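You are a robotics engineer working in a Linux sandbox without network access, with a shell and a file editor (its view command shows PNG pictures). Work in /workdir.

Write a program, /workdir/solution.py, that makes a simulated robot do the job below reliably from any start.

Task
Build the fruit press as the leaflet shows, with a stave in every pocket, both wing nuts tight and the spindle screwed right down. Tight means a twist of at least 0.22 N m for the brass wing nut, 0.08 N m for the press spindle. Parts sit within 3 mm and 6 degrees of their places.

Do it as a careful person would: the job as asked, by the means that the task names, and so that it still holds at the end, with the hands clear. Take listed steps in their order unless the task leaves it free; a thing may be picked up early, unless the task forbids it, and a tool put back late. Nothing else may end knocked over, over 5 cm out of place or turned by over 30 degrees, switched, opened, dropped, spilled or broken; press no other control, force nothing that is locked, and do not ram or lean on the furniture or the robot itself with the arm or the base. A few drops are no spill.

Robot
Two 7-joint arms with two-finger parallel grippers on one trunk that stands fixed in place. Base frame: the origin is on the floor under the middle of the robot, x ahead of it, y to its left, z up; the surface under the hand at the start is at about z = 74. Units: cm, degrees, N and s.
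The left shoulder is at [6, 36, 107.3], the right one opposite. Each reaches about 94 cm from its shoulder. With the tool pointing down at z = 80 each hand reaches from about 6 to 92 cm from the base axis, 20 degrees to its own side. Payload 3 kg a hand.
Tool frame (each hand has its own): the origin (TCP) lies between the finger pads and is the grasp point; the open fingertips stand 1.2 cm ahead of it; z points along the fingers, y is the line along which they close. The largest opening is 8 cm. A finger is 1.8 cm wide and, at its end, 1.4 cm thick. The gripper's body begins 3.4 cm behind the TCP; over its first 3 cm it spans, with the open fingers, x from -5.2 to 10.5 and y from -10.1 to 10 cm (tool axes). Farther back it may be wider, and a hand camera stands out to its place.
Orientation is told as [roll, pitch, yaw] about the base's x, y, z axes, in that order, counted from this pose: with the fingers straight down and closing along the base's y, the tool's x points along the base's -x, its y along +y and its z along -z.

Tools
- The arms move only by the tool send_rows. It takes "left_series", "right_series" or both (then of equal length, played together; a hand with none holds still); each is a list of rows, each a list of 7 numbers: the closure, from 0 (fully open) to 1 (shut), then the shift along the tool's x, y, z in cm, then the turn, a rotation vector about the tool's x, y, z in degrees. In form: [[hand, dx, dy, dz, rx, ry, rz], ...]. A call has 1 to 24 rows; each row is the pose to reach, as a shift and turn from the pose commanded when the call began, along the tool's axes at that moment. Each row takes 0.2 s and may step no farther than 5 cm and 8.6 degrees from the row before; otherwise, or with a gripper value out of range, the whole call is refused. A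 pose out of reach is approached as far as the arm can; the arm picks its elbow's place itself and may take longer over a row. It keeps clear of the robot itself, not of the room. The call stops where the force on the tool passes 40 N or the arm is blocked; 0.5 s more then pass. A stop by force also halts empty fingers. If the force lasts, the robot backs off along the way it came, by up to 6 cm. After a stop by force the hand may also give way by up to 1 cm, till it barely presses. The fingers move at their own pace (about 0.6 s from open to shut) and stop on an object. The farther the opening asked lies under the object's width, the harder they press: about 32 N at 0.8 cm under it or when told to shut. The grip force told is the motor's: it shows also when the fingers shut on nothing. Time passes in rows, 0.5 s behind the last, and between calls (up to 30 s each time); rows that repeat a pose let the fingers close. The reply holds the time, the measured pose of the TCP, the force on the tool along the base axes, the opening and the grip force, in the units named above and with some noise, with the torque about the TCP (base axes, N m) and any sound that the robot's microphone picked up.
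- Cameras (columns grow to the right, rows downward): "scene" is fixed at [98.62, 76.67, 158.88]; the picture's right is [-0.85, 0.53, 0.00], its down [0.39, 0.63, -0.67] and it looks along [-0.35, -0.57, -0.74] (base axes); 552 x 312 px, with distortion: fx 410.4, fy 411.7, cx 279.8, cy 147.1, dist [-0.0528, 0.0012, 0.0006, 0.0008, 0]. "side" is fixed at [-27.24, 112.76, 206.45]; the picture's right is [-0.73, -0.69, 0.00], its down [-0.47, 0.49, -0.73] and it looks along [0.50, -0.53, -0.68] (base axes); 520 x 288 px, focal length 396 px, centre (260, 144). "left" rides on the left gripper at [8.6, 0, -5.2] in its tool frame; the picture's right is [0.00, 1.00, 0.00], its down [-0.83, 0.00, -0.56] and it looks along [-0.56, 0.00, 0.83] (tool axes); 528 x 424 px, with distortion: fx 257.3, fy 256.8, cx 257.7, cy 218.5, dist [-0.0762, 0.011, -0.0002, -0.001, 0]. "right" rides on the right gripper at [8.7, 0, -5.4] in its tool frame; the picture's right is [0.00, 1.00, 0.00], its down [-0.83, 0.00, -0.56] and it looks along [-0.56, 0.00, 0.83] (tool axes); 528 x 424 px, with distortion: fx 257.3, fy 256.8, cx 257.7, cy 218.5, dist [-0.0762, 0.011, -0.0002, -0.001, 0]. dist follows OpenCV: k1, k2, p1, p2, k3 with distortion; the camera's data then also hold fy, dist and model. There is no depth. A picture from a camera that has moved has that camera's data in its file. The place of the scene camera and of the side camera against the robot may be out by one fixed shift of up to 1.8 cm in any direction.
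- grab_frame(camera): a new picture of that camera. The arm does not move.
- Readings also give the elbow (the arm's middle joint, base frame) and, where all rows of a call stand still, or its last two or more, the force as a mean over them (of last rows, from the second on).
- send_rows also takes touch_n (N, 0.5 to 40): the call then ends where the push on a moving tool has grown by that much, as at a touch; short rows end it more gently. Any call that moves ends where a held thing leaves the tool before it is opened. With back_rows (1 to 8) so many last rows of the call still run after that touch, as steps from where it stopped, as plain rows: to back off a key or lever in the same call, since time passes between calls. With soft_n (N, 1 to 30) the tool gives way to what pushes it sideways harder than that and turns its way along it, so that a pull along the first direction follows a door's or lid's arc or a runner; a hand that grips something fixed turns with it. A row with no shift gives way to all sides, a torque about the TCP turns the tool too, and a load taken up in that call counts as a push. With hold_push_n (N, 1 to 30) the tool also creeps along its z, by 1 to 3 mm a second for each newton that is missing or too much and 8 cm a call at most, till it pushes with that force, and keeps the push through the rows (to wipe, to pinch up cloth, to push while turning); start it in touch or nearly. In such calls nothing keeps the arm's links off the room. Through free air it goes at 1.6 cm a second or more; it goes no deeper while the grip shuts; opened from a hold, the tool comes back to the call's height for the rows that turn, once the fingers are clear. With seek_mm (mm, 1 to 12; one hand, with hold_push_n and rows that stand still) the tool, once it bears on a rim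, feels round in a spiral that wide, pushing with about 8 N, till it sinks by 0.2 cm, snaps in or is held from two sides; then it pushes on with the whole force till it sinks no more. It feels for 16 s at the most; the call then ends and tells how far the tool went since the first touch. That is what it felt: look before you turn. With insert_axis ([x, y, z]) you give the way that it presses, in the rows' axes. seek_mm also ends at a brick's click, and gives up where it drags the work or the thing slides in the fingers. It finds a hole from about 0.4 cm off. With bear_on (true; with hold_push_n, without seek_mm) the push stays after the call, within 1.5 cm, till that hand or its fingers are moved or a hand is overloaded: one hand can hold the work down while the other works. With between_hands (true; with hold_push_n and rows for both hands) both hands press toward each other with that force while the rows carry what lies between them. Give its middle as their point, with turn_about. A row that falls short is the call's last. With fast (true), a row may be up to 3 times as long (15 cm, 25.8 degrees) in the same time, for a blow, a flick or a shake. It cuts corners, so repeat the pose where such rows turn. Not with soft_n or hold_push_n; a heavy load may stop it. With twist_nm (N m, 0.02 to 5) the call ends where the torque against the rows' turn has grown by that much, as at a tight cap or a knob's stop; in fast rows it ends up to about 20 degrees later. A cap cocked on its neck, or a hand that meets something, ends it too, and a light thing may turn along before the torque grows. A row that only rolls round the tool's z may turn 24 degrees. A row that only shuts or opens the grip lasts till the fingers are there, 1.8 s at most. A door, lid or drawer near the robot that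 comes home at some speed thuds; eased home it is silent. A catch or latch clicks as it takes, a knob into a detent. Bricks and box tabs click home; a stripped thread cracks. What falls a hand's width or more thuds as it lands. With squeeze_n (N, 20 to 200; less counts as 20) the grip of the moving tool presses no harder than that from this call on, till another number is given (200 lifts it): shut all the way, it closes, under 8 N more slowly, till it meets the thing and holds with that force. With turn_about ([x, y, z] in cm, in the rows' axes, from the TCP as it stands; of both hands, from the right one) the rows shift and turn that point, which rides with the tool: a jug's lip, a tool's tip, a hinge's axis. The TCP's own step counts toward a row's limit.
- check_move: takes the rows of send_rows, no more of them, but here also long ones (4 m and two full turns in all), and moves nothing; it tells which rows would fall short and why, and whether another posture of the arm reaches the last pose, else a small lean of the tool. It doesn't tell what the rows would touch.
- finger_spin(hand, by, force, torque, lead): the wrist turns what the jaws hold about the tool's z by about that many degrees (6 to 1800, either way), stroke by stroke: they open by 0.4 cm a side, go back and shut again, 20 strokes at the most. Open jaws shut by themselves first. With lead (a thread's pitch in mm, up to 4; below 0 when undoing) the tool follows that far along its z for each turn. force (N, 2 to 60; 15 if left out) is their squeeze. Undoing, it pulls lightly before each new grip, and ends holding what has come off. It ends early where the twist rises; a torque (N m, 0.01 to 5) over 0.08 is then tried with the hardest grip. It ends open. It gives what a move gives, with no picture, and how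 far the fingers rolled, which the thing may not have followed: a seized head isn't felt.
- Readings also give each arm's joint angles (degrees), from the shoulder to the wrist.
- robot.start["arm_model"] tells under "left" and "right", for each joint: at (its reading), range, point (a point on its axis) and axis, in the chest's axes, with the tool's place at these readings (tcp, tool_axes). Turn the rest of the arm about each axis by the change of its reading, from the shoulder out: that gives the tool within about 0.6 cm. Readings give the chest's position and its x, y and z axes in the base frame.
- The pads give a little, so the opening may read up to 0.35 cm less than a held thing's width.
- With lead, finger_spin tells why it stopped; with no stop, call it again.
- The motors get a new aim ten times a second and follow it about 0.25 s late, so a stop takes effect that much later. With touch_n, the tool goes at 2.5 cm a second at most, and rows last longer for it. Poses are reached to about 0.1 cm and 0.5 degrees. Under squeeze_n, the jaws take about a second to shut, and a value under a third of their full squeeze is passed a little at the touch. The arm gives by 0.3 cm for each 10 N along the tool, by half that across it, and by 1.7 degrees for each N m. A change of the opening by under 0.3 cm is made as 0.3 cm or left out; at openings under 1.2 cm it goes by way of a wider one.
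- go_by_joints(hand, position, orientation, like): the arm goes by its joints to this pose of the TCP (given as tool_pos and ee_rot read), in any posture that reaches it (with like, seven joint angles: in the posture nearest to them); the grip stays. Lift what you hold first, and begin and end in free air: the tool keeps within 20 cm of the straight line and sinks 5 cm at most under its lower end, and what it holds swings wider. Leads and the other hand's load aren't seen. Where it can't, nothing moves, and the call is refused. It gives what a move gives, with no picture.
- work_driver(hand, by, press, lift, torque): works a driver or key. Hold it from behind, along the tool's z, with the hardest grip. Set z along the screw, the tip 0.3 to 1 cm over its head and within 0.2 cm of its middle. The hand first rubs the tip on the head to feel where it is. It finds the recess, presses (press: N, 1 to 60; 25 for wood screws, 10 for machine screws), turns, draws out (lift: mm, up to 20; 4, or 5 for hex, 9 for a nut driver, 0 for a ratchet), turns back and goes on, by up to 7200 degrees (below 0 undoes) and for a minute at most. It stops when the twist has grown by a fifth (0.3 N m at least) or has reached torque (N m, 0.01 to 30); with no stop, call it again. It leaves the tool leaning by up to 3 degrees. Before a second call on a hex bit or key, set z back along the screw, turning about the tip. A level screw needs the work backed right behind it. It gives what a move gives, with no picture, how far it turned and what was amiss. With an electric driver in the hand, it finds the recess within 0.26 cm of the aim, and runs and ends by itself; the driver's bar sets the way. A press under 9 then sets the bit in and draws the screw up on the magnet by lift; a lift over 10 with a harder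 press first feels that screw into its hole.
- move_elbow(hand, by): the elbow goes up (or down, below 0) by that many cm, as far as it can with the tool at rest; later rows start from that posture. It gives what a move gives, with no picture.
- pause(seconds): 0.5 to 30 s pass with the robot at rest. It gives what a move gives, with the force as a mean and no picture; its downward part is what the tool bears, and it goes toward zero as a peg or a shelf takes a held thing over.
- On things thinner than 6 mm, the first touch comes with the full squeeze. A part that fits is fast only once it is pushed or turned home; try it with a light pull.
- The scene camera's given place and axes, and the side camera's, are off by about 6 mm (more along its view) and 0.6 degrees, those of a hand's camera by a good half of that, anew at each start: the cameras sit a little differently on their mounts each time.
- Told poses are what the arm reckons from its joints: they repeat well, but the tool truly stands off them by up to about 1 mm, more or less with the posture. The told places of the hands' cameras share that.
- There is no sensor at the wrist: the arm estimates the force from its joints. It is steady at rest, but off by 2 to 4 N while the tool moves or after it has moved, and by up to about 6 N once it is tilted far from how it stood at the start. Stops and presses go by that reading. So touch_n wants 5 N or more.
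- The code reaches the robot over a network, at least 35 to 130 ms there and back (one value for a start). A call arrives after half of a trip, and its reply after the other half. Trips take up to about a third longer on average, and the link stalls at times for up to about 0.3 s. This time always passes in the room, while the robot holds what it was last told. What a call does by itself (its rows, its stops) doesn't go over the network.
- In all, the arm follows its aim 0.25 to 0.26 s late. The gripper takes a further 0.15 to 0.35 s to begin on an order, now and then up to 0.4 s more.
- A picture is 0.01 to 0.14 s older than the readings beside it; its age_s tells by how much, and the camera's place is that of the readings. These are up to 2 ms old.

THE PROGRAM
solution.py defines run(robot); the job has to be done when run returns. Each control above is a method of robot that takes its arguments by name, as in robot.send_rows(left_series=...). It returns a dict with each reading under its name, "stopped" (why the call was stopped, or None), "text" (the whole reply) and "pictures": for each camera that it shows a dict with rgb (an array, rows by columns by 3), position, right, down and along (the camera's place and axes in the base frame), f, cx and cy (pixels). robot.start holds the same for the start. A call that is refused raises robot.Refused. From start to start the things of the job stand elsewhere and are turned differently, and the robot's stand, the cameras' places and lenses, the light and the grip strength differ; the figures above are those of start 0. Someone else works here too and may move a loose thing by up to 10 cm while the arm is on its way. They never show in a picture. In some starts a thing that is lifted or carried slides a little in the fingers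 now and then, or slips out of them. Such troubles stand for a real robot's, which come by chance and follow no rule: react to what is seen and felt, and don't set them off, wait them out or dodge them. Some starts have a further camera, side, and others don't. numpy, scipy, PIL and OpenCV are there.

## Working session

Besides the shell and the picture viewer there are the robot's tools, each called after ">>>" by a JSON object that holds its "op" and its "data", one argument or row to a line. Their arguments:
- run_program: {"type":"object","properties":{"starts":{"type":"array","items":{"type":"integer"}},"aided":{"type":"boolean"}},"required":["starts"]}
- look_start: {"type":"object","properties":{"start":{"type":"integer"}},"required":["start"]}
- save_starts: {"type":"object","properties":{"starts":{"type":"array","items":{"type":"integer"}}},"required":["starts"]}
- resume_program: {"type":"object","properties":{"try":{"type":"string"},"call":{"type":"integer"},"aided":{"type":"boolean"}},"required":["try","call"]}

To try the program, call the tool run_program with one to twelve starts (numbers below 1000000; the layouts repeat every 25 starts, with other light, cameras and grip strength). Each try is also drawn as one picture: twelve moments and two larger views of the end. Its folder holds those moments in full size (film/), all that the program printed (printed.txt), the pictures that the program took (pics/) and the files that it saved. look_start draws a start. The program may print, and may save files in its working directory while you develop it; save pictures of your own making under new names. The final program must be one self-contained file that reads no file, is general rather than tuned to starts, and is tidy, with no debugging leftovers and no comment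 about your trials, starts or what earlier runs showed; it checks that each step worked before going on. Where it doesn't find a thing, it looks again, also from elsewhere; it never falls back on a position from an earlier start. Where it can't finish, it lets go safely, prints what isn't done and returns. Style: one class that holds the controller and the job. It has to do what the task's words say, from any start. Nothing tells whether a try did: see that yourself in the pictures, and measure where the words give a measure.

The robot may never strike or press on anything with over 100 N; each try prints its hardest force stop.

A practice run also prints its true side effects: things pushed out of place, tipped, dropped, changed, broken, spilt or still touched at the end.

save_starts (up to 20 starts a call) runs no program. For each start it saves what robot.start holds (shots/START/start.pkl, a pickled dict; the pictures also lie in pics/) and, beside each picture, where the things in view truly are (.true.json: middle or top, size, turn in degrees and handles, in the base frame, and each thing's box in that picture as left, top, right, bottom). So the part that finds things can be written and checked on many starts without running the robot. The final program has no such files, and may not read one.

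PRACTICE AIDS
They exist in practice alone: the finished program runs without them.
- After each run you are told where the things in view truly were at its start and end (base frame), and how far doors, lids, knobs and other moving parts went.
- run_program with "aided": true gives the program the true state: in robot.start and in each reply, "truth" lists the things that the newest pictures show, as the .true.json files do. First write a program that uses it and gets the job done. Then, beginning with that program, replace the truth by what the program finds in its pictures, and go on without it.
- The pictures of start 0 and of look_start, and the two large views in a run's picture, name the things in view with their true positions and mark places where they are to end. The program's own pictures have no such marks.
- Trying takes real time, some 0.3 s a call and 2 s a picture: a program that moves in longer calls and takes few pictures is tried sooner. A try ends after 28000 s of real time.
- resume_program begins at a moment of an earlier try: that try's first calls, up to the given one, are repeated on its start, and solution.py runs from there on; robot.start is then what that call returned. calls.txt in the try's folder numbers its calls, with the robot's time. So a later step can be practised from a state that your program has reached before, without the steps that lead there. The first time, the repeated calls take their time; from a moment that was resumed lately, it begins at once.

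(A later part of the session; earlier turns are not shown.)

View /workdir/tmp/m0.png

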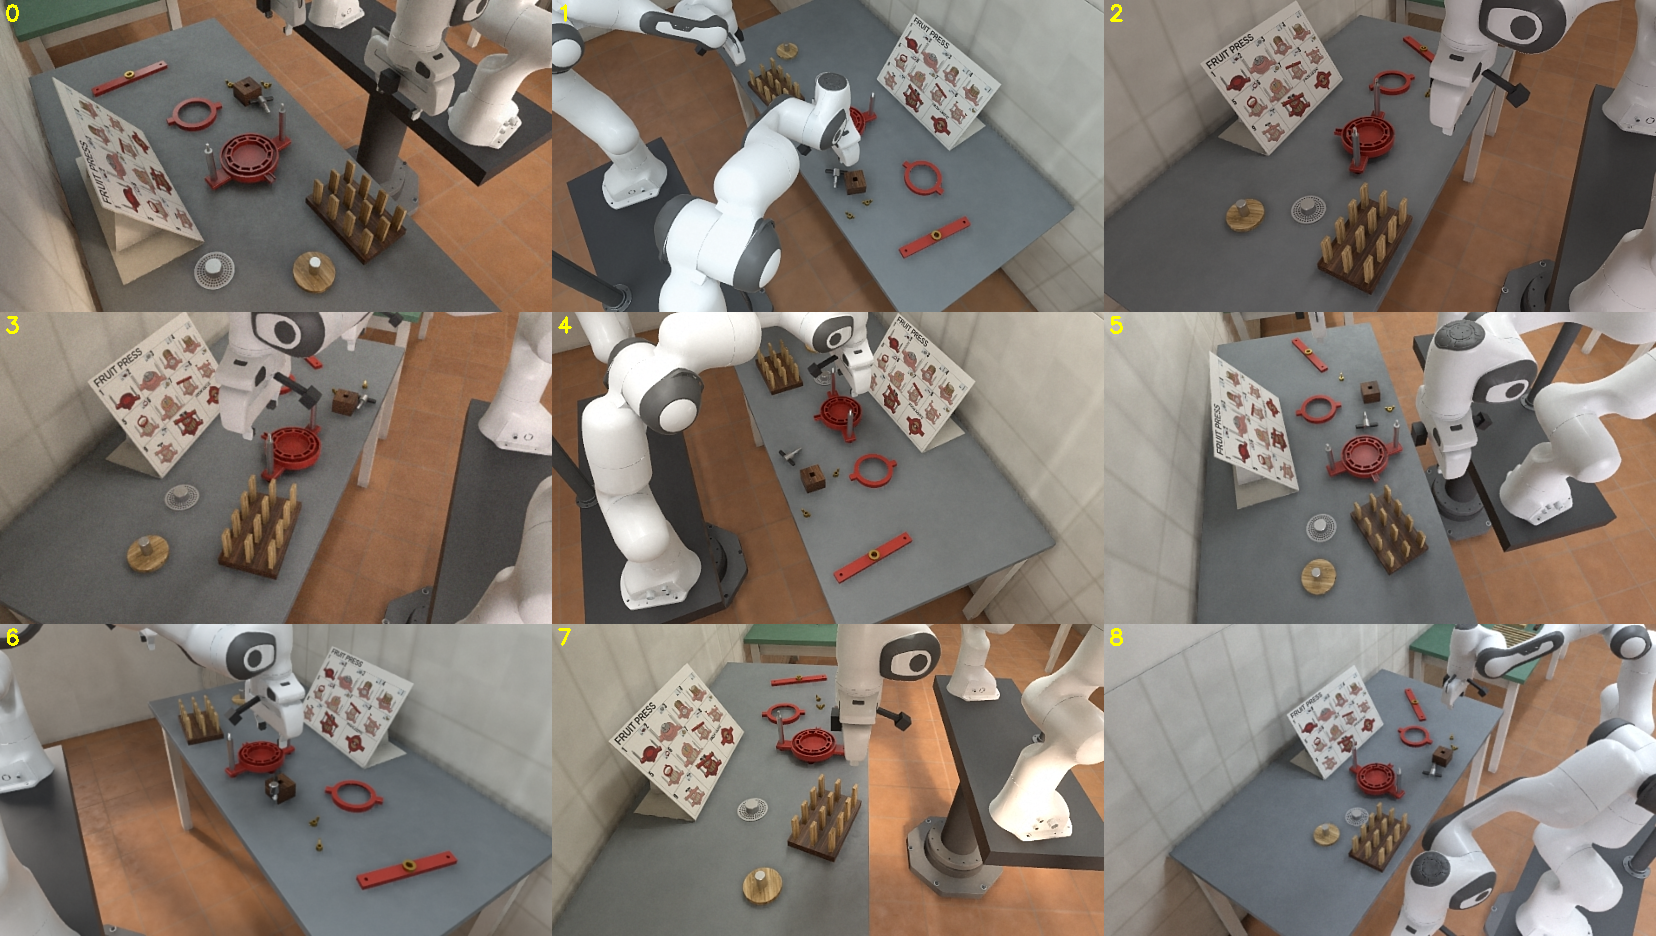

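View /workdir/tmp/m9.png

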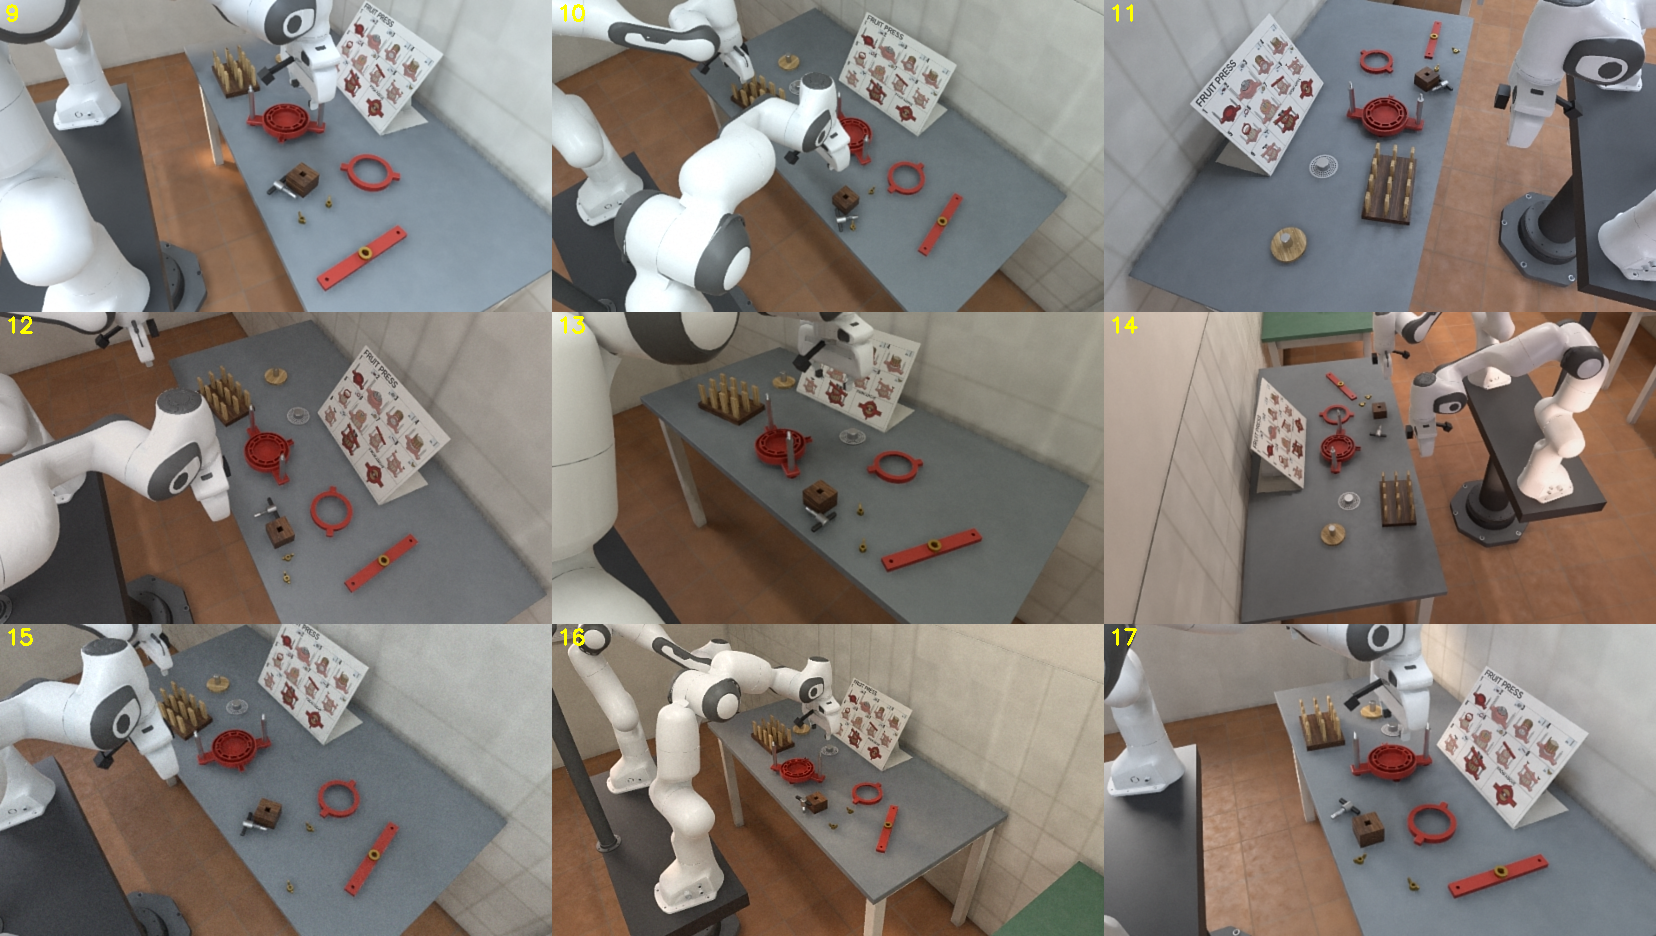

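View /workdir/tmp/m18.png

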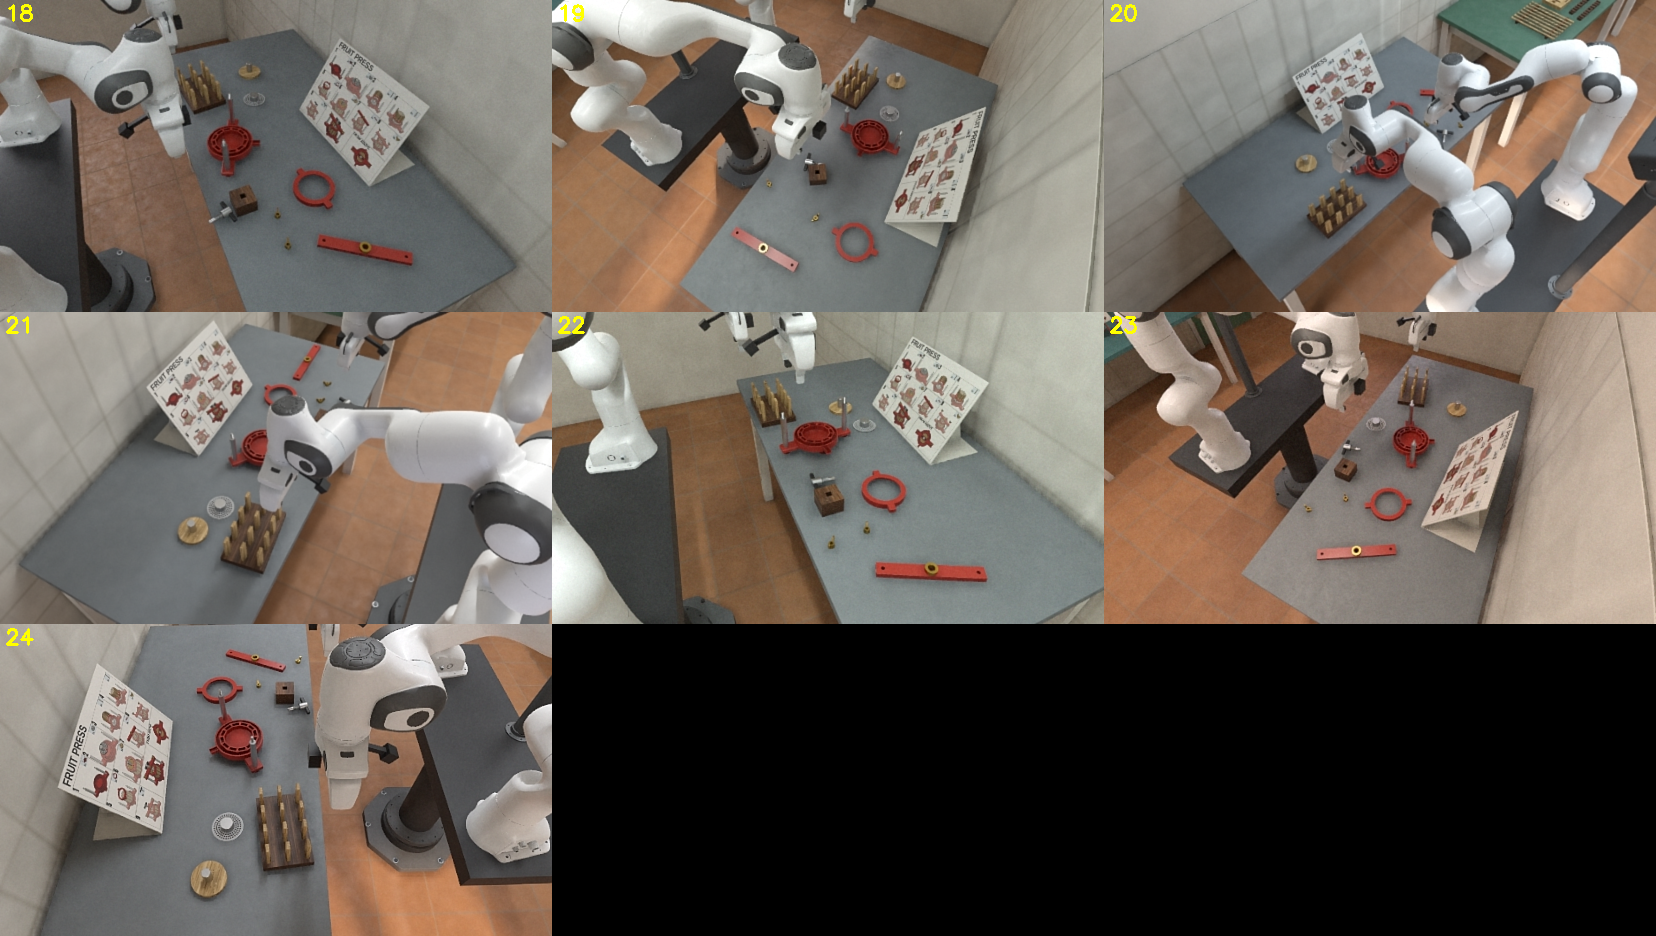

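```bash
cd /workdir; mkdir -p dev; cat > dev/lib0.py <<'E'
import math, pickle, json
import numpy as np, cv2
from scipy.spatial.transform import Rotation as Rot
R0 = np.diag([-1.0, 1.0, -1.0])
def rpy(r, p, y): return Rot.from_euler('xyz', [r, p, y], degrees=True).as_matrix() @ R0
def to_rpy(R): return Rot.from_matrix(R @ R0.T).as_euler('xyz', degrees=True)
CAMP = np.array([8.6, 0, -5.2])
class B:
    def __init__(s, robot):
        s.r = robot; s.last = robot.start; s.grip = {'left': 0., 'right': 0.}; s.n = 0; s.log=[]
        s.cmd = {h: s.pose(h) for h in ('left', 'right')}
    def pose(s, h):
        return np.array(s.last[h + '_tool_pos'], float), rpy(*s.last[h + '_ee_rot'])
    def call(s, name, **k):
        o = getattr(s.r, name)(**k)
        if 'left_tool_pos' in o: s.last = o
        return o
    def move(s, h, p, R, grip=None, step=4.0, ang=8.0, **k):
        if grip is not None: s.grip[h] = grip
        p = np.array(p, float)
        while True:
            p0, Rc = s.cmd[h]
            d = Rc.T @ (p - p0); rv = Rot.from_matrix(Rc.T @ R).as_rotvec(degrees=True)
            n = max(1, math.ceil(np.linalg.norm(d) / step), math.ceil(np.linalg.norm(rv) / ang))
            m = min(n, 24)
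            rows = [[s.grip[h], *(d * i / n), *(rv * i / n)] for i in range(1, m + 1)]
            o = s.call('send_rows', **{h + '_series': [[float(x) for x in r] for r in rows]}, **k)
            s.cmd[h] = (p0 + Rc @ d * m / n, Rc @ Rot.from_rotvec(rv * m / n, degrees=True).as_matrix())
            pm, Rm = s.pose(h)
            if o['stopped'] or np.linalg.norm(pm - s.cmd[h][0]) > 1.0:
                print('STOP', o['stopped'], pm, s.cmd[h][0], o['text'][-300:]); s.cmd[h] = (pm, Rm); return o
            if m == n: return o
    def snap(s, cam, tag=''):
        o = s.call('grab_frame', camera=cam)
        pic = o['pictures'][cam]
        s.n += 1
        pickle.dump({'pic': pic, 'read': {k: v for k, v in s.last.items() if k != 'pictures'}, 'truth': o.get('truth')}, open(f'v{s.n:03d}_{cam}_{tag}.pkl', 'wb'))
        return o
    def view(s, h, target, dist, elev, az, tag='', snap=True):
        """camera looks at target from dist; elev = degrees below horizontal, az = heading of view"""
        R = rpy(0, -(56 - elev), 0)
        R = Rot.from_euler('z', az, degrees=True).as_matrix() @ R
        along = R @ np.array([-0.56, 0, 0.83]); along /= np.linalg.norm(along)
        c = np.array(target) - along * dist
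        p = c - R @ CAMP
        s.move(h, p, R)
        if snap: return s.snap(h, tag)
E
cat > dev/e1.py <<'E'
def run(robot):
    b = B(robot)
    print([m for m in dir(robot) if not m.startswith('_')])
    print(robot.start.keys())
    o = b.view('right', (92, 8, 86), 36, 35, 0, 'leaf')
    print(o.keys()); print(o['text']); print(o.get('truth'))
    print(b.last['text'])
    o = b.view('right', (92, 8, 86), 28, 35, 0, 'leaf')
    b.move('right', (55,-20,104), rpy(0,0,0))
    o = b.view('right', (57, -12, 75), 28, 70, 0, 'parts')
    print(o.get('truth'))
    o = b.view('right', (72, -35, 75), 28, 70, 0, 'beam')
    print(o.get('truth'))
E
cat dev/lib0.py dev/e1.py > solution.py
```

```text
(no output)
```

>>> {"op": "run_program", "data": {
  "starts": [0],
  "aided": true
}}

```text
start 0: the program ran to its end; ended at 11 s after 9 calls; force stops 0; side effects: none; picture: runs/003_start0/film.png
truly, at the start (base frame, cm): press pan middle [67.7, 14.7, 81.7], turned -173.0 degrees; drain plate middle [89.2, 35.8, 75.3], turned 173.0 degrees; beech stave middle [49.4, 49.0, 79.0], turned -86.0 degrees; beech stave middle [49.7, 43.6, 79.0], turned -86.0 degrees; beech stave middle [50.1, 38.2, 79.0], turned -86.0 degrees; beech stave middle [50.5, 32.8, 79.0], turned -86.0 degrees; beech stave middle [54.4, 49.3, 79.0], turned -86.0 degrees; beech stave middle [54.7, 43.9, 79.0], turned -86.0 degrees; beech stave middle [55.1, 38.6, 79.0], turned -86.0 degrees; beech stave middle [55.5, 33.2, 79.0], turned -86.0 degrees; beech stave middle [59.3, 49.7, 79.0], turned -86.0 degrees; beech stave middle [59.7, 44.3, 79.0], turned -86.0 degrees; beech stave middle [60.1, 38.9, 79.0], turned -86.0 degrees; beech stave middle [60.5, 33.5, 79.0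], turned -86.0 degrees; red hoop middle [72.5, -11.6, 74.8], turned -95.0 degrees; pressure plate middle [71.2, 47.6, 76.7], turned -87.0 degrees
truly, at the end (base frame, cm): press pan middle [67.7, 14.7, 81.7], turned -173.0 degrees; drain plate middle [89.2, 35.8, 75.3], turned 173.0 degrees; beech stave middle [49.4, 49.0, 79.0], turned -86.0 degrees; beech stave middle [49.7, 43.6, 79.0], turned -86.0 degrees; beech stave middle [50.1, 38.2, 79.0], turned -86.0 degrees; beech stave middle [50.5, 32.8, 79.0], turned -86.0 degrees; beech stave middle [54.4, 49.3, 79.0], turned -86.0 degrees; beech stave middle [54.7, 43.9, 79.0], turned -86.0 degrees; beech stave middle [55.1, 38.6, 79.0], turned -86.0 degrees; beech stave middle [55.5, 33.2, 79.0], turned -86.0 degrees; beech stave middle [59.3, 49.7, 79.0], turned -86.0 degrees; beech stave middle [59.7, 44.3, 79.0], turned -86.0 degrees; beech stave middle [60.1, 38.9, 79.0], turned -86.0 degrees; beech stave middle [60.5, 33.5, 79.0], turned -86.0 degrees; red hoop middle [72.5, -11.6, 74.8], turned -95.0 degrees; pressure plate middle [71.2, 47.6, 76.7], turned -87.0 degrees
0.5, 33.5, 79.0], 'size': [2.2, 0.9, 9.0], 'yaw': -86.0, 'tilt': 0, 'foot_top_z': [74.5, 83.5]}, {'name': 'red hoop', 'centre': [72.5, -11.6, 74.8], 'size': [12.8, 16.8, 1.7], 'yaw': -95.0, 'tilt': 0, 'foot_top_z': [74.0, 75.7]}, {'name': 'pressure plate', 'centre': [71.2, 47.6, 76.7], 'size': [9.1, 9.1, 5.4], 'yaw': -87.0, 'tilt': 0, 'foot_top_z': [74.0, 79.4]}]
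[{'name': 'press pan', 'centre': [67.7, 14.7, 81.7], 'size': [25.6, 17.6, 15.4], 'yaw': -173.0, 'tilt': 0, 'foot_top_z': [74.0, 89.4]}, {'name': 'drain plate', 'centre': [89.2, 35.8, 75.3], 'size': [8.7, 8.7, 2.6], 'yaw': 173.0, 'tilt': 0, 'foot_top_z': [74.0, 76.6]}, {'name': 'beech stave', 'centre': [49.4, 49.0, 79.0], 'size': [2.2, 0.9, 9.0], 'yaw': -86.0, 'tilt': 0, 'foot_top_z': [74.5, 83.5]}, {'name': 'beech stave', 'centre': [49.7, 43.6, 79.0], 'size': [2.2, 0.9, 9.0], 'yaw': -86.0, 'tilt': 0, 'foot_top_z': [74.5, 83.5]}, {'name': 'beech stave', 'centre': [50.1, 38.2, 79.0], 'size': [2.2, 0.9, 9.0], 'yaw': -86.0, 'tilt': 0, 'foot_top_z': [74.5, 83.5]}, {'name': 'beech stave', 'centre': [50.5, 32.8, 79.0], 'size': [2.2, 0.9, 9.0], 'yaw': -86.0, 'tilt': 0, 'foot_top_z': [74.5, 83.5]}, {'name': 'beech stave', 'centre': [54.4, 49.3, 79.0], 'size': [2.2, 0.9, 9.0], 'yaw': -86.0, 'tilt': 0, 'foot_top_z': [74.5, 83.5]}, {'name': 'beech stave', 'centre': [54.7, 43.9, 79.0], 'size': [2.2, 0.9, 9.0], 'yaw': -86.0, 'tilt': 0, 'foot_top_z': [74.5, 83.5]}, {'name': 'beech stave', 'centre': [55.1, 38.6, 79.0], 'size': [2.2, 0.9, 9.0], 'yaw': -86.0, 'tilt': 0, 'foot_top_z': [74.5, 83.5]}, {'name': 'beech stave', 'centre': [55.5, 33.2, 79.0], 'size': [2.2, 0.9, 9.0], 'yaw': -86.0, 'tilt': 0, 'foot_top_z': [74.5, 83.5]}, {'name': 'beech stave', 'centre': [59.3, 49.7, 79.0], 'size': [2.2, 0.9, 9.0], 'yaw': -86.0, 'tilt': 0, 'foot_top_z': [74.5, 83.5]}, {'name': 'beech stave', 'centre': [59.7, 44.3, 79.0], 'size': [2.2, 0.9, 9.0], 'yaw': -86.0, 'tilt': 0, 'foot_top_z': [74.5, 83.5]}, {'name': 'beech stave', 'centre': [60.1, 38.9, 79.0], 'size': [2.2, 0.9, 9.0], 'yaw': -86.0, 'tilt': 0, 'foot_top_z': [74.5, 83.5]}, {'name': 'beech stave', 'centre': [60.5, 33.5, 79.0], 'size': [2.2, 0.9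, 9.0], 'yaw': -86.0, 'tilt': 0, 'foot_top_z': [74.5, 83.5]}, {'name': 'red hoop', 'centre': [72.5, -11.6, 74.8], 'size': [12.8, 16.8, 1.7], 'yaw': -95.0, 'tilt': 0, 'foot_top_z': [74.0, 75.7]}, {'name': 'pressure plate', 'centre': [71.2, 47.6, 76.7], 'size': [9.1, 9.1, 5.4], 'yaw': -87.0, 'tilt': 0, 'foot_top_z': [74.0, 79.4]}]
```

```bash
cd /workdir; ls runs/003_start0 runs/003_start0/*/; head -c 2500 runs/003_start0/printed.txt; cat runs/003_start0/calls.txt
```

```text
runs/003_start0:
calls.txt
film
film.png
pics
printed.txt
solution.py
v001_right_leaf.pkl
v002_right_leaf.pkl
v003_right_parts.pkl
v004_right_beam.pkl

runs/003_start0/film/:
00_0s.png
01_0s.png
02_0s.png
03_6s.png
04_6s.png
05_6s.png
06_6s.png
07_6s.png
08_6s.png
09_11s.png
10_11s.png
11_11s.png

runs/003_start0/pics/:
000_left.json
000_left.png
000_right.json
000_right.png
000_scene.json
000_scene.png
000_side.json
000_side.png
002_right.json
002_right.png
004_right.json
004_right.png
008_right.json
008_right.png
010_right.json
010_right.png
['Refused', 'start']
dict_keys(['stopped', 'text', 'clock', 'left_tool_pos', 'left_ee_rot', 'left_contact_force', 'left_torque', 'left_finger_gap', 'left_finger_force', 'left_joint angles', 'left_elbow', 'right_tool_pos', 'right_ee_rot', 'right_contact_force', 'right_torque', 'right_finger_gap', 'right_finger_force', 'right_joint angles', 'right_elbow', 'chest position', 'chest axes', 'truth', 'pictures', 'arm_model'])
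dict_keys(['stopped', 'text', 'taken', 'truth', 'pictures'])
taken
[{'name': 'press pan', 'centre': [67.7, 14.7, 81.7], 'size': [25.6, 17.6, 15.4], 'yaw': -173.0, 'tilt': 0, 'foot_top_z': [74.0, 89.4]}, {'name': 'drain plate', 'centre': [89.2, 35.8, 75.3], 'size': [8.7, 8.7, 2.6], 'yaw': 173.0, 'tilt': 0, 'foot_top_z': [74.0, 76.6]}, {'name': 'beech stave', 'centre': [49.4, 49.0, 79.0], 'size': [2.2, 0.9, 9.0], 'yaw': -86.0, 'tilt': 0, 'foot_top_z': [74.5, 83.5]}, {'name': 'beech stave', 'centre': [49.7, 43.6, 79.0], 'size': [2.2, 0.9, 9.0], 'yaw': -86.0, 'tilt': 0, 'foot_top_z': [74.5, 83.5]}, {'name': 'beech stave', 'centre': [50.1, 38.2, 79.0], 'size': [2.2, 0.9, 9.0], 'yaw': -86.0, 'tilt': 0, 'foot_top_z': [74.5, 83.5]}, {'name': 'beech stave', 'centre': [50.5, 32.8, 79.0], 'size': [2.2, 0.9, 9.0], 'yaw': -86.0, 'tilt': 0, 'foot_top_z': [74.5, 83.5]}, {'name': 'beech stave', 'centre': [54.4, 49.3, 79.0], 'size': [2.2, 0.9, 9.0], 'yaw': -86.0, 'tilt': 0, 'foot_top_z': [74.5, 83.5]}, {'name': 'beech stave', 'centre': [54.7, 43.9, 79.0], 'size': [2.2, 0.9, 9.0], 'yaw': -86.0, 'tilt': 0, 'foot_top_z': [74.5, 83.5]}, {'name': 'beech stave', 'centre': [55.1, 38.6, 79.0], 'size': [2.2, 0.9, 9.0], 'yaw': -86.0, 'tilt': 0, 'foot_top_z': [74.5, 83.5]}, {'name': 'beech stave', 'centre': [55.5, 33.2, 79.0], 'size': [2.2, 0.9, 9.0], 'yaw': -86.0, 'tilt': 0, 'foot_top_z': [74.5, 83.5]}, {'name': 'beech stave', 'centre': [59.3, 49.7, 79.0], 'size': [2.2, 0.9, 9.0], 'yaw': -86.0, 'tilt': 0, 'foot_top_z': [74.5, 83.5]}, {'name': 'beech stave', 'centre': [59.7, 44.3, 79.0], 'size': [2.2, 0.9, 9.0], 'yaw': -86.0, 'tilt': 0, 'foot_top_z': [74.5, 83.5]}, {'name': 'beech stave', 'centre': [60.1, 38.9, 79.0], 'size': [2.2, 0.9, 9.0], 'yaw': -86.0, 'tilt': 0, 'foot_top_z': [74.5, 83.5]}, {'name':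 'beech stave', 'centre': [60.5, 33.5, 79.0], 'size': [2.2, 0.9, 9.0], 'yaw': -86.0, 'tilt': 0, 'foot_top_z': [74.5, 83.5]}, {'name': 'red hoop', 'centre': [72.5, -11.6, 74.8], 'size': [12.8, 16.8, 1.7], 'yaw': -95.0, 'tilt': 0, 'foot_top_z': [74.0, 75.7]}, {'name': 'pr1 2.0 s send_rows
2 2.0 s grab_frame
3 3.0 s send_rows
4 3.0 s grab_frame
5 6.4 s send_rows
6 8.5 s send_rows
7 8.5 s grab_frame
8 10.5 s send_rows
9 10.5 s grab_frame
```

```bash
cd /workdir; cat > tmp/up.py <<'E'
import sys, cv2, numpy as np
# up.py out scale rot180 cols files[:x0,y0,x1,y1]
out=sys.argv[1]; sc=float(sys.argv[2]); rot=int(sys.argv[3]); cols=int(sys.argv[4]); ims=[]
for f in sys.argv[5:]:
    box=None
    if ':' in f: f,b=f.split(':'); box=[int(x) for x in b.split(',')]
    if f.endswith('.pkl'):
        import pickle; im=pickle.load(open(f,'rb'))['pic']['rgb'][:,:,::-1]
    else: im=cv2.imread(f)
    if box: im=im[box[1]:box[3],box[0]:box[2]]
    if rot: im=im[::-1,::-1]
    ims.append(cv2.resize(np.ascontiguousarray(im),None,fx=sc,fy=sc,interpolation=cv2.INTER_CUBIC if sc>=1 else cv2.INTER_AREA))
H=max(i.shape[0] for i in ims); W=max(i.shape[1] for i in ims)
ims=[cv2.copyMakeBorder(i,0,H-i.shape[0],0,W-i.shape[1],0) for i in ims]
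while len(ims)%cols: ims.append(np.zeros_like(ims[0]))
cv2.imwrite(out,np.vstack([np.hstack(ims[k:k+cols]) for k in range(0,len(ims),cols)]))
E
python3 tmp/up.py tmp/a.png 1.4 1 2 runs/003_start0/v*.pkl
```

```text
(no output)
```

View /workdir/tmp/a.png

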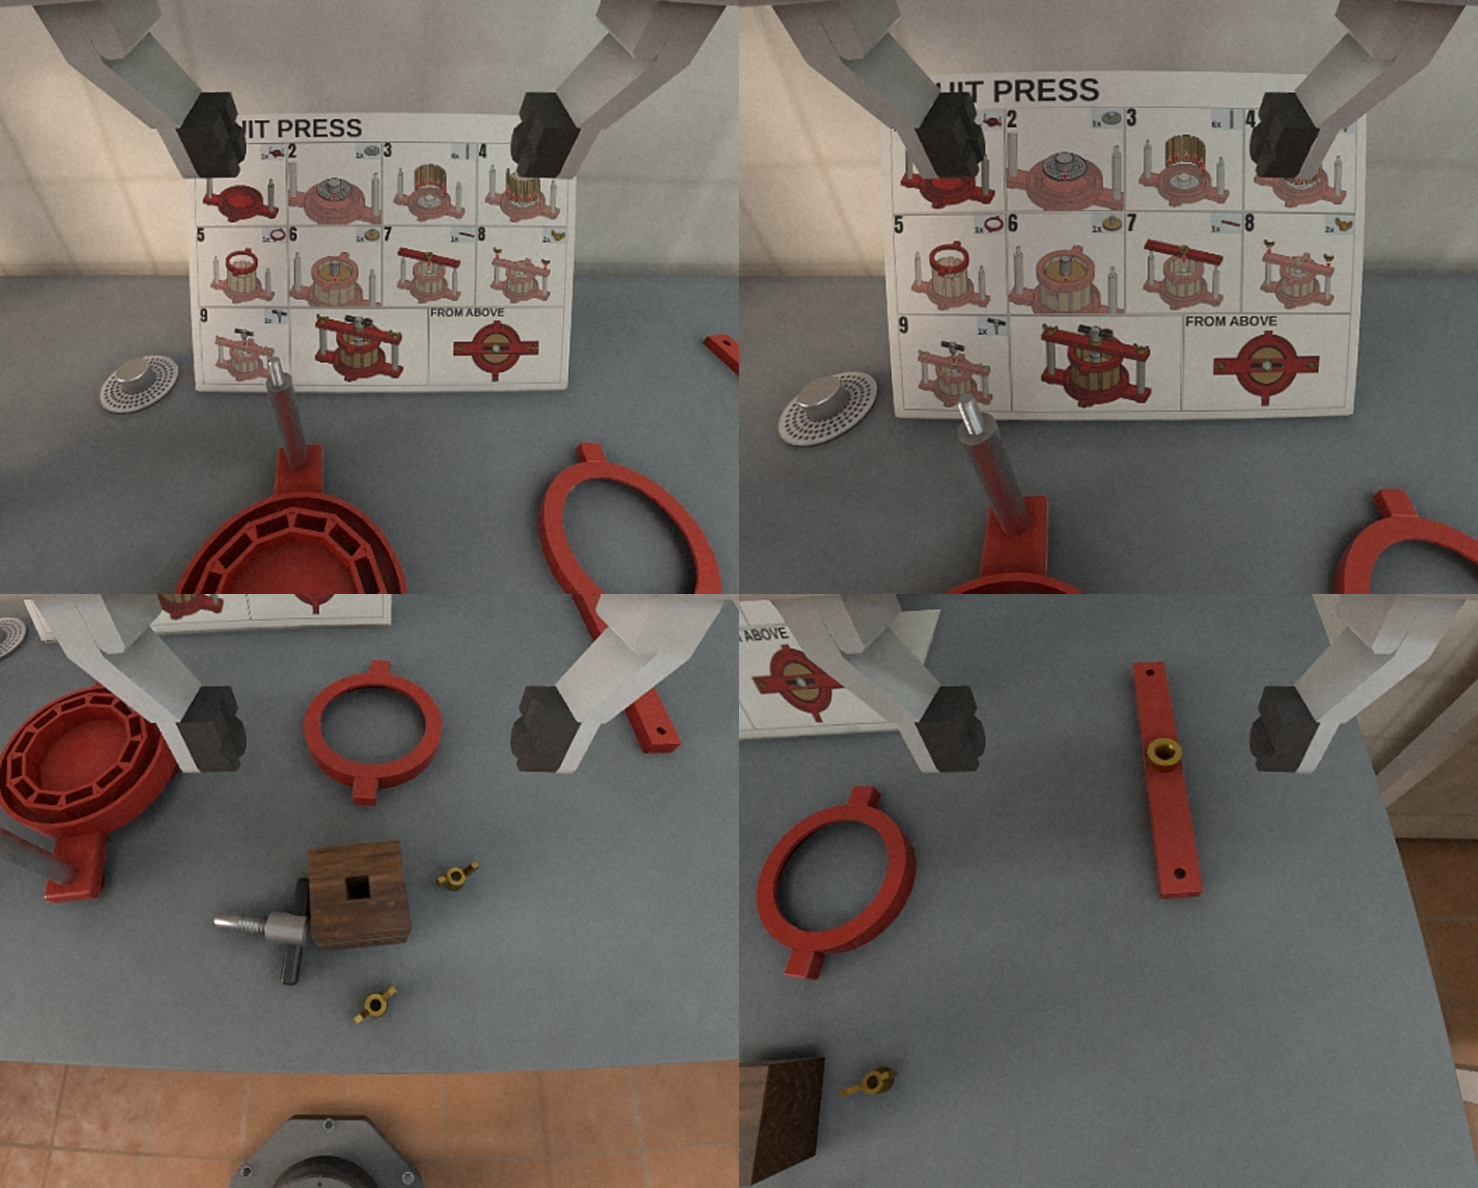

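```bash
cd /workdir; cat > dev/cam.py <<'E'
import numpy as np, cv2, pickle
def load(f): return pickle.load(open(f,'rb'))['pic']
def K(p): return np.array([[p['f'],0,p['cx']],[0,p.get('fy',p['f']),p['cy']],[0,0,1.]])
def D(p): return np.array(p.get('dist',np.zeros(5)),float)
def Rc(p): return np.array([p['right'],p['down'],p['along']],float)
def ray(p,uv):
    uv=np.array(uv,float).reshape(-1,1,2)
    n=cv2.undistortPointsIter(uv,K(p),D(p),None,None,(3,30,1e-9)).reshape(-1,2)
    d=np.c_[n,np.ones(len(n))]@Rc(p)
    return d/np.linalg.norm(d,axis=1)[:,None]
def onz(p,uv,z):
    d=ray(p,uv); return p['position']+d*((z-p['position'][2])/d[:,2])[:,None]
def proj(p,X):
    X=np.array(X,float).reshape(-1,3)
    c=(X-p['position'])@Rc(p).T
    return cv2.projectPoints(c,np.zeros(3),np.zeros(3),K(p),D(p))[0].reshape(-1,2)
def tri(obs):
    A=np.zeros((3,3));b=np.zeros(3)
    for p,uv in obs:
        d=ray(p,uv)[0];M=np.eye(3)-np.outer(d,d);A+=M;b+=M@p['position']
    return np.linalg.solve(A,b)
E
python3 - <<'E'
import sys; sys.path.insert(0,'dev')
from cam import *
a=load('runs/003_start0/v001_right_leaf.pkl'); b=load('runs/003_start0/v002_right_leaf.pkl'); c=load('runs/003_start0/v003_right_parts.pkl');d=load('runs/003_start0/v004_right_beam.pkl')
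def u(x,y,ox=0,oy=0): return (527-(x-ox)/1.4,423-(y-oy)/1.4)
print(onz(a,[u(195,390),u(568,388)],74.3))
print(tri([(a,u(195,390)),(b,u(893,416,739))]),tri([(a,u(568,388)),(b,u(1353,414,739))]),tri([(a,u(578,113)),(b,u(1370,72,739))]))
s=pickle.load(open('shots/0/start.pkl','rb'))['pictures']['scene']
print(tri([(a,u(186,115)),(s,(92,165))]),onz(s,[(203,240),(165,157)],74))
print(onz(c,[u(215,920,0,594),u(295,930,0,594),u(357,885,0,594),u(457,878,0,594),u(375,1005,0,594)],75))
print(onz(d,[u(1150,672,739,594),u(1180,873,739,594)],75))
E
```

```text
[[ 88.54220554  28.70567794  74.3       ]
 [ 88.80227218 -14.12604123  74.3       ]]
[88.01815237 28.2878794  74.91796727] [ 88.16651435 -13.58983264  74.99331813] [102.72145967 -13.40576693 101.18942716]
[101.15235829  24.64329309 103.58079666] [[88.59508573 26.92878213 74.        ]
 [86.71749074 -1.72948961 74.        ]]
[[ 53.86555092   0.35138696  75.        ]
 [ 53.10347769  -5.91379298  75.        ]
 [ 56.67957286 -10.53127753  75.        ]
 [ 57.23504911 -18.42137094  75.        ]
 [ 47.71514654 -11.90940295  75.        ]]
[[ 95.15771739 -38.62816084  75.        ]
 [ 72.72318346 -40.14472863  75.        ]]
```

```bash
cd /workdir; cat > dev/e1.py <<'E'
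def run(robot):
    b = B(robot)
    b.move('left', (44,50,104), rpy(0,0,0))
    def L(u,v): return np.array([88+14.5*v, 28-41.6*u, 74.9+26.3*v])
    b.move('right', (70,8,110), rpy(0,-27,0))
    for u,v in [(0.25,0.85),(0.75,0.85),(0.75,0.55),(0.25,0.55)]:
        b.view('right', L(u,v), 15, 35, 0, 'leaf')
    b.view('right', L(0.8,0.25), 15, 50, 0, 'leaf')
    b.view('right', L(0.48,0.25), 16, 55, 0, 'leaf')
    b.move('right', (70,-10,108), rpy(0,0,0))
    # spindle / block / nuts
    for el,az in [(85,0),(56,0),(56,60),(56,-60)]:
        b.view('right', (54,-6,75), 20, el, az, 'spindle')
    b.view('right', (47.7,-12,75), 15, 80, 0, 'nut')
    b.view('right', (57.2,-18.4,75), 15, 56, -30, 'nut')
    b.view('right', (57.2,-18.4,75), 15, 56, -80, 'nut')
    b.move('right', (65,-20,100), rpy(0,0,0))
    b.view('right', (72.5,-11.6,75), 22, 85, 0, 'hoop')
    b.view('right', (72.5,-11.6,75), 20, 50, 0, 'hoop')
    b.view('right', (84,-39.4,75), 24, 80, 0, 'beam')
    b.view('right', (84,-39.4,75), 22, 56, -60, 'beam')
    b.move('right', (55,-35,104), rpy(0,0,0))
    for el,az,d in [(85,0,28),(56,0,30),(56,-50,28),(56,-90,26)]:
        b.view('left', (67.7,14.7,76), d, el, az, 'pan')
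    b.move('left', (55,40,104), rpy(0,0,0))
    b.view('left', (55,41,80), 24, 85, 0, 'rack')
    b.view('left', (55,41,80), 24, 56, 0, 'rack')
    b.view('left', (55,41,80), 24, 56, -60, 'rack')
    b.view('left', (71.2,47.6,76), 18, 80, 0, 'pp')
    b.view('left', (71.2,47.6,76), 18, 50, 0, 'pp')
    b.view('left', (89.2,35.8,75), 18, 60, 30, 'drain')
E
cat dev/lib0.py dev/e1.py > solution.py
```

```text
(no output)
```

>>> {"op": "run_program", "data": {
  "starts": [0]
}}

```text
start 0: the program ran to its end; ended at 66 s after 60 calls; force stops 0; side effects: none; picture: runs/004_start0/film.png
truly, at the start (base frame, cm): press pan middle [67.7, 14.7, 81.7], turned -173.0 degrees; drain plate middle [89.2, 35.8, 75.3], turned 173.0 degrees; beech stave middle [49.4, 49.0, 79.0], turned -86.0 degrees; beech stave middle [49.7, 43.6, 79.0], turned -86.0 degrees; beech stave middle [50.1, 38.2, 79.0], turned -86.0 degrees; beech stave middle [50.5, 32.8, 79.0], turned -86.0 degrees; beech stave middle [54.4, 49.3, 79.0], turned -86.0 degrees; beech stave middle [54.7, 43.9, 79.0], turned -86.0 degrees; beech stave middle [55.1, 38.6, 79.0], turned -86.0 degrees; beech stave middle [55.5, 33.2, 79.0], turned -86.0 degrees; beech stave middle [59.3, 49.7, 79.0], turned -86.0 degrees; beech stave middle [59.7, 44.3, 79.0], turned -86.0 degrees; beech stave middle [60.1, 38.9, 79.0], turned -86.0 degrees; beech stave middle [60.5, 33.5, 79.0], turned -86.0 degrees; red hoop middle [72.5, -11.6, 74.8], turned -95.0 degrees; pressure plate middle [71.2, 47.6, 76.7], turned -87.0 degrees
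truly, at the end (base frame, cm): press pan middle [67.7, 14.7, 81.7], turned -173.0 degrees; drain plate middle [89.2, 35.8, 75.3], turned 173.0 degrees; beech stave middle [49.4, 49.0, 79.0], turned -86.0 degrees; beech stave middle [49.7, 43.6, 79.0], turned -86.0 degrees; beech stave middle [50.1, 38.2, 79.0], turned -86.0 degrees; beech stave middle [50.5, 32.8, 79.0], turned -86.0 degrees; beech stave middle [54.4, 49.3, 79.0], turned -86.0 degrees; beech stave middle [54.7, 43.9, 79.0], turned -86.0 degrees; beech stave middle [55.1, 38.6, 79.0], turned -86.0 degrees; beech stave middle [55.5, 33.2, 79.0], turned -86.0 degrees; beech stave middle [59.3, 49.7, 79.0], turned -86.0 degrees; beech stave middle [59.7, 44.3, 79.0], turned -86.0 degrees; beech stave middle [60.1, 38.9, 79.0], turned -86.0 degrees; beech stave middle [60.5, 33.5, 79.0], turned -86.0 degrees; red hoop middle [72.5, -11.6, 74.8], turned -95.0 degrees; pressure plate middle [71.2, 47.6, 76.7], turned -87.0 degrees
oached as far as the arm can: row 1 (row 1: the arm is stretched; short by 3.0 cm and 1.0 degrees)
right joints allow a turn about the tool's z of: [80.0, -250.0]
chest position: [0.01, -0.01, 107.29]
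chest axes: [[1.0, 0.0, 0.0], [0.0, 1.0, 0.0], [0.0, 0.0, 1.0]]
STOP None [ 78.55   9.63 107.49] [93.57889937 17.6        96.19438584] 113.3]
right hand out of reach, approached as far as the arm can: row 1 (row 1: the arm is stretched; short by 3.4 cm and 1.0 degrees)
right joints allow a turn about the tool's z of: [80.0, -250.0]
chest position: [0.01, -0.01, 107.29]
chest axes: [[1.0, 0.0, 0.0], [0.0, 1.0, 0.0], [0.0, 0.0, 1.0]]
STOP None [ 79.22   8.45 106.19] [91.07811964 -5.28       88.69183664] 113.7]
right hand out of reach, approached as far as the arm can: row 1 (row 1: the arm is stretched; short by 1.9 cm and 1.0 degrees)
right joints allow a turn about the tool's z of: [80.0, -250.0]
chest position: [0.01, -0.01, 107.29]
chest axes: [[1.0, 0.0, 0.0], [0.0, 1.0, 0.0], [0.0, 0.0, 1.0]]
STOP None [ 79.23   8.47 106.  ] [91.13550589  8.032      89.5311152 ] 112.8]
right hand out of reach, approached as far as the arm can: row 1 (row 1: the arm is stretched; short by 3.3 cm and 4.0 degrees)
right joints allow a turn about the tool's z of: [80.0, -250.0]
chest position: [0.01, -0.01, 107.29]
chest axes: [[1.0, 0.0, 0.0], [0.0, 1.0, 0.0], [0.0, 0.0, 1.0]]
STOP None [ 73.83 -13.    90.13] [ 75.5804272  -11.6         88.19864722] ight hand out of reach, approached as far as the arm can: row 5 (row 5: the arm is stretched; short by 2.9 cm and 5.0 degrees)
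right joints allow a turn about the tool's z of: [100.0, -230.0]
chest position: [-0.0, -0.01, 107.29]
chest axes: [[1.0, 0.0, 0.0001], [0.0, 1.0, 0.0], [-0.0001, 0.0, 1.0]]
STOP None [ 80.6  -31.65  89.12] [ 85.57081343 -39.4         90.38646938] of reach, approached as far as the arm can: row 7 (row 7: the arm is stretched; short by 2.0 cm and 2.0 degrees)
right joints allow a turn about the tool's z of: [120.0, -210.0]
chest position: [0.02, -0.03, 107.29]
chest axes: [[1.0, -0.0001, -0.0001], [0.0001, 1.0, 0.0002], [0.0001, -0.0002, 1.0]]
STOP None [85.88 36.86 84.92] [88.51954547 35.40713939 84.80004149] ger_gap: 8.0
right_finger_force: 0.1
right_joint angles: [14.2, -7.9, -12.7, 132.2, -1.9, 55.6, 2.8]
right_elbow: [10.0, -36.9, 139.69]
left joints allow a turn about the tool's z of: [240.0, -90.0]
chest position: [0.01, -0.01, 107.29]
chest axes: [[1.0, 0.0, 0.0], [0.0, 1.0, 0.0], [0.0, 0.0, 1.0]]
```

```bash
cd /workdir; python3 - <<'E'
import pickle, json, numpy as np
for i in range(25):
    s=pickle.load(open(f'shots/{i}/start.pkl','rb'))
    th={t['name']:t for t in json.load(open(f'shots/{i}/pics/000_scene.true.json'))['things']}
    L=np.array(s['arm_model']['left']['point'][0]); R=np.array(s['arm_model']['right']['point'][0])
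    d=lambda n,S: round(float(np.hypot(*(np.array(th[n]['centre'][:2])-S[:2]))),1)
    print(i,L,R,s['chest position'][2],'pan',d('press pan',L),d('press pan',R),'drain',d('drain plate',L),'pp',d('pressure plate',L),'hoop',d('red hoop',R))
E
python3 tmp/up.py tmp/a.png 1.0 1 3 runs/004_start0/v00[1-6]*.pkl
```

```text
0 [ 6. 36.  0.] [  6. -36.   0.] 107.29 pan 65.3 79.9 drain 83.2 pp 66.2 hoop 70.8
1 [ 6. 36.  0.] [  6. -36.   0.] 107.3 pan 72.7 87.3 drain 76.6 pp 76.0 hoop 82.8
2 [ 6. 36.  0.] [  6. -36.   0.] 107.31 pan 71.3 84.4 drain 68.6 pp 82.1 hoop 76.6
3 [ 6. 36.  0.] [  6. -36.   0.] 107.3 pan 65.8 65.3 drain 73.9 pp 70.7 hoop 72.6
4 [ 6. 36.  0.] [  6. -36.   0.] 107.3 pan 73.9 75.2 drain 70.1 pp 73.5 hoop 67.9
5 [ 6. 36.  0.] [  6. -36.   0.] 107.29 pan 50.4 66.1 drain 62.3 pp 65.2 hoop 61.0
6 [ 6. 36.  0.] [  6. -36.   0.] 107.3 pan 74.8 77.6 drain 87.7 pp 84.3 hoop 82.5
7 [ 6. 36.  0.] [  6. -36.   0.] 107.3 pan 65.6 76.8 drain 75.4 pp 72.6 hoop 79.7
8 [ 6. 36.  0.] [  6. -36.   0.] 107.3 pan 76.8 87.8 drain 70.3 pp 75.0 hoop 75.8
9 [ 6. 36.  0.] [  6. -36.   0.] 107.31 pan 66.8 66.2 drain 73.9 pp 74.3 hoop 71.0
10 [ 6. 36.  0.] [  6. -36.   0.] 107.3 pan 81.8 83.3 drain 77.2 pp 83.8 hoop 79.7
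11 [ 6. 36.  0.] [  6. -36.   0.] 107.3 pan 77.7 87.4 drain 86.3 pp 88.9 hoop 87.5
12 [ 6. 36.  0.] [  6. -36.   0.] 107.29 pan 69.4 84.0 drain 83.5 pp 85.4 hoop 78.4
13 [ 6. 36.  0.] [  6. -36.   0.] 107.31 pan 67.9 71.1 drain 90.6 pp 88.1 hoop 78.1
14 [ 6. 36.  0.] [  6. -36.   0.] 107.31 pan 83.3 87.6 drain 76.7 pp 84.7 hoop 79.3
15 [ 6. 36.  0.] [  6. -36.   0.] 107.3 pan 67.4 75.5 drain 75.5 pp 76.7 hoop 77.2
16 [ 6. 36.  0.] [  6. -36.   0.] 107.3 pan 70.3 66.3 drain 86.2 pp 79.6 hoop 73.6
17 [ 6. 36.  0.] [  6. -36.   0.] 107.3 pan 72.4 84.2 drain 77.6 pp 75.6 hoop 72.1
18 [ 6. 36.  0.] [  6. -36.   0.] 107.3 pan 73.8 69.8 drain 79.8 pp 82.4 hoop 78.9
19 [ 6. 36.  0.] [  6. -36.   0.] 107.31 pan 76.3 84.0 drain 73.7 pp 68.7 hoop 85.1
20 [ 6. 36.  0.] [  6. -36.   0.] 107.3 pan 69.3 75.9 drain 86.7 pp 86.2 hoop 79.0
21 [ 6. 36.  0.] [  6. -36.   0.] 107.3 pan 80.9 76.9 drain 74.4 pp 76.0 hoop 78.2
22 [ 6. 36.  0.] [  6. -36.   0.] 107.31 pan 62.2 79.1 drain 80.8 pp 76.0 hoop 72.6
23 [ 6. 36.  0.] [  6. -36.   0.] 107.28 pan 72.5 75.7 drain 53.2 pp 75.0 hoop 68.4
24 [ 6. 36.  0.] [  6. -36.   0.] 107.3 pan 79.0 83.9 drain 73.6 pp 78.0 hoop 82.3
```

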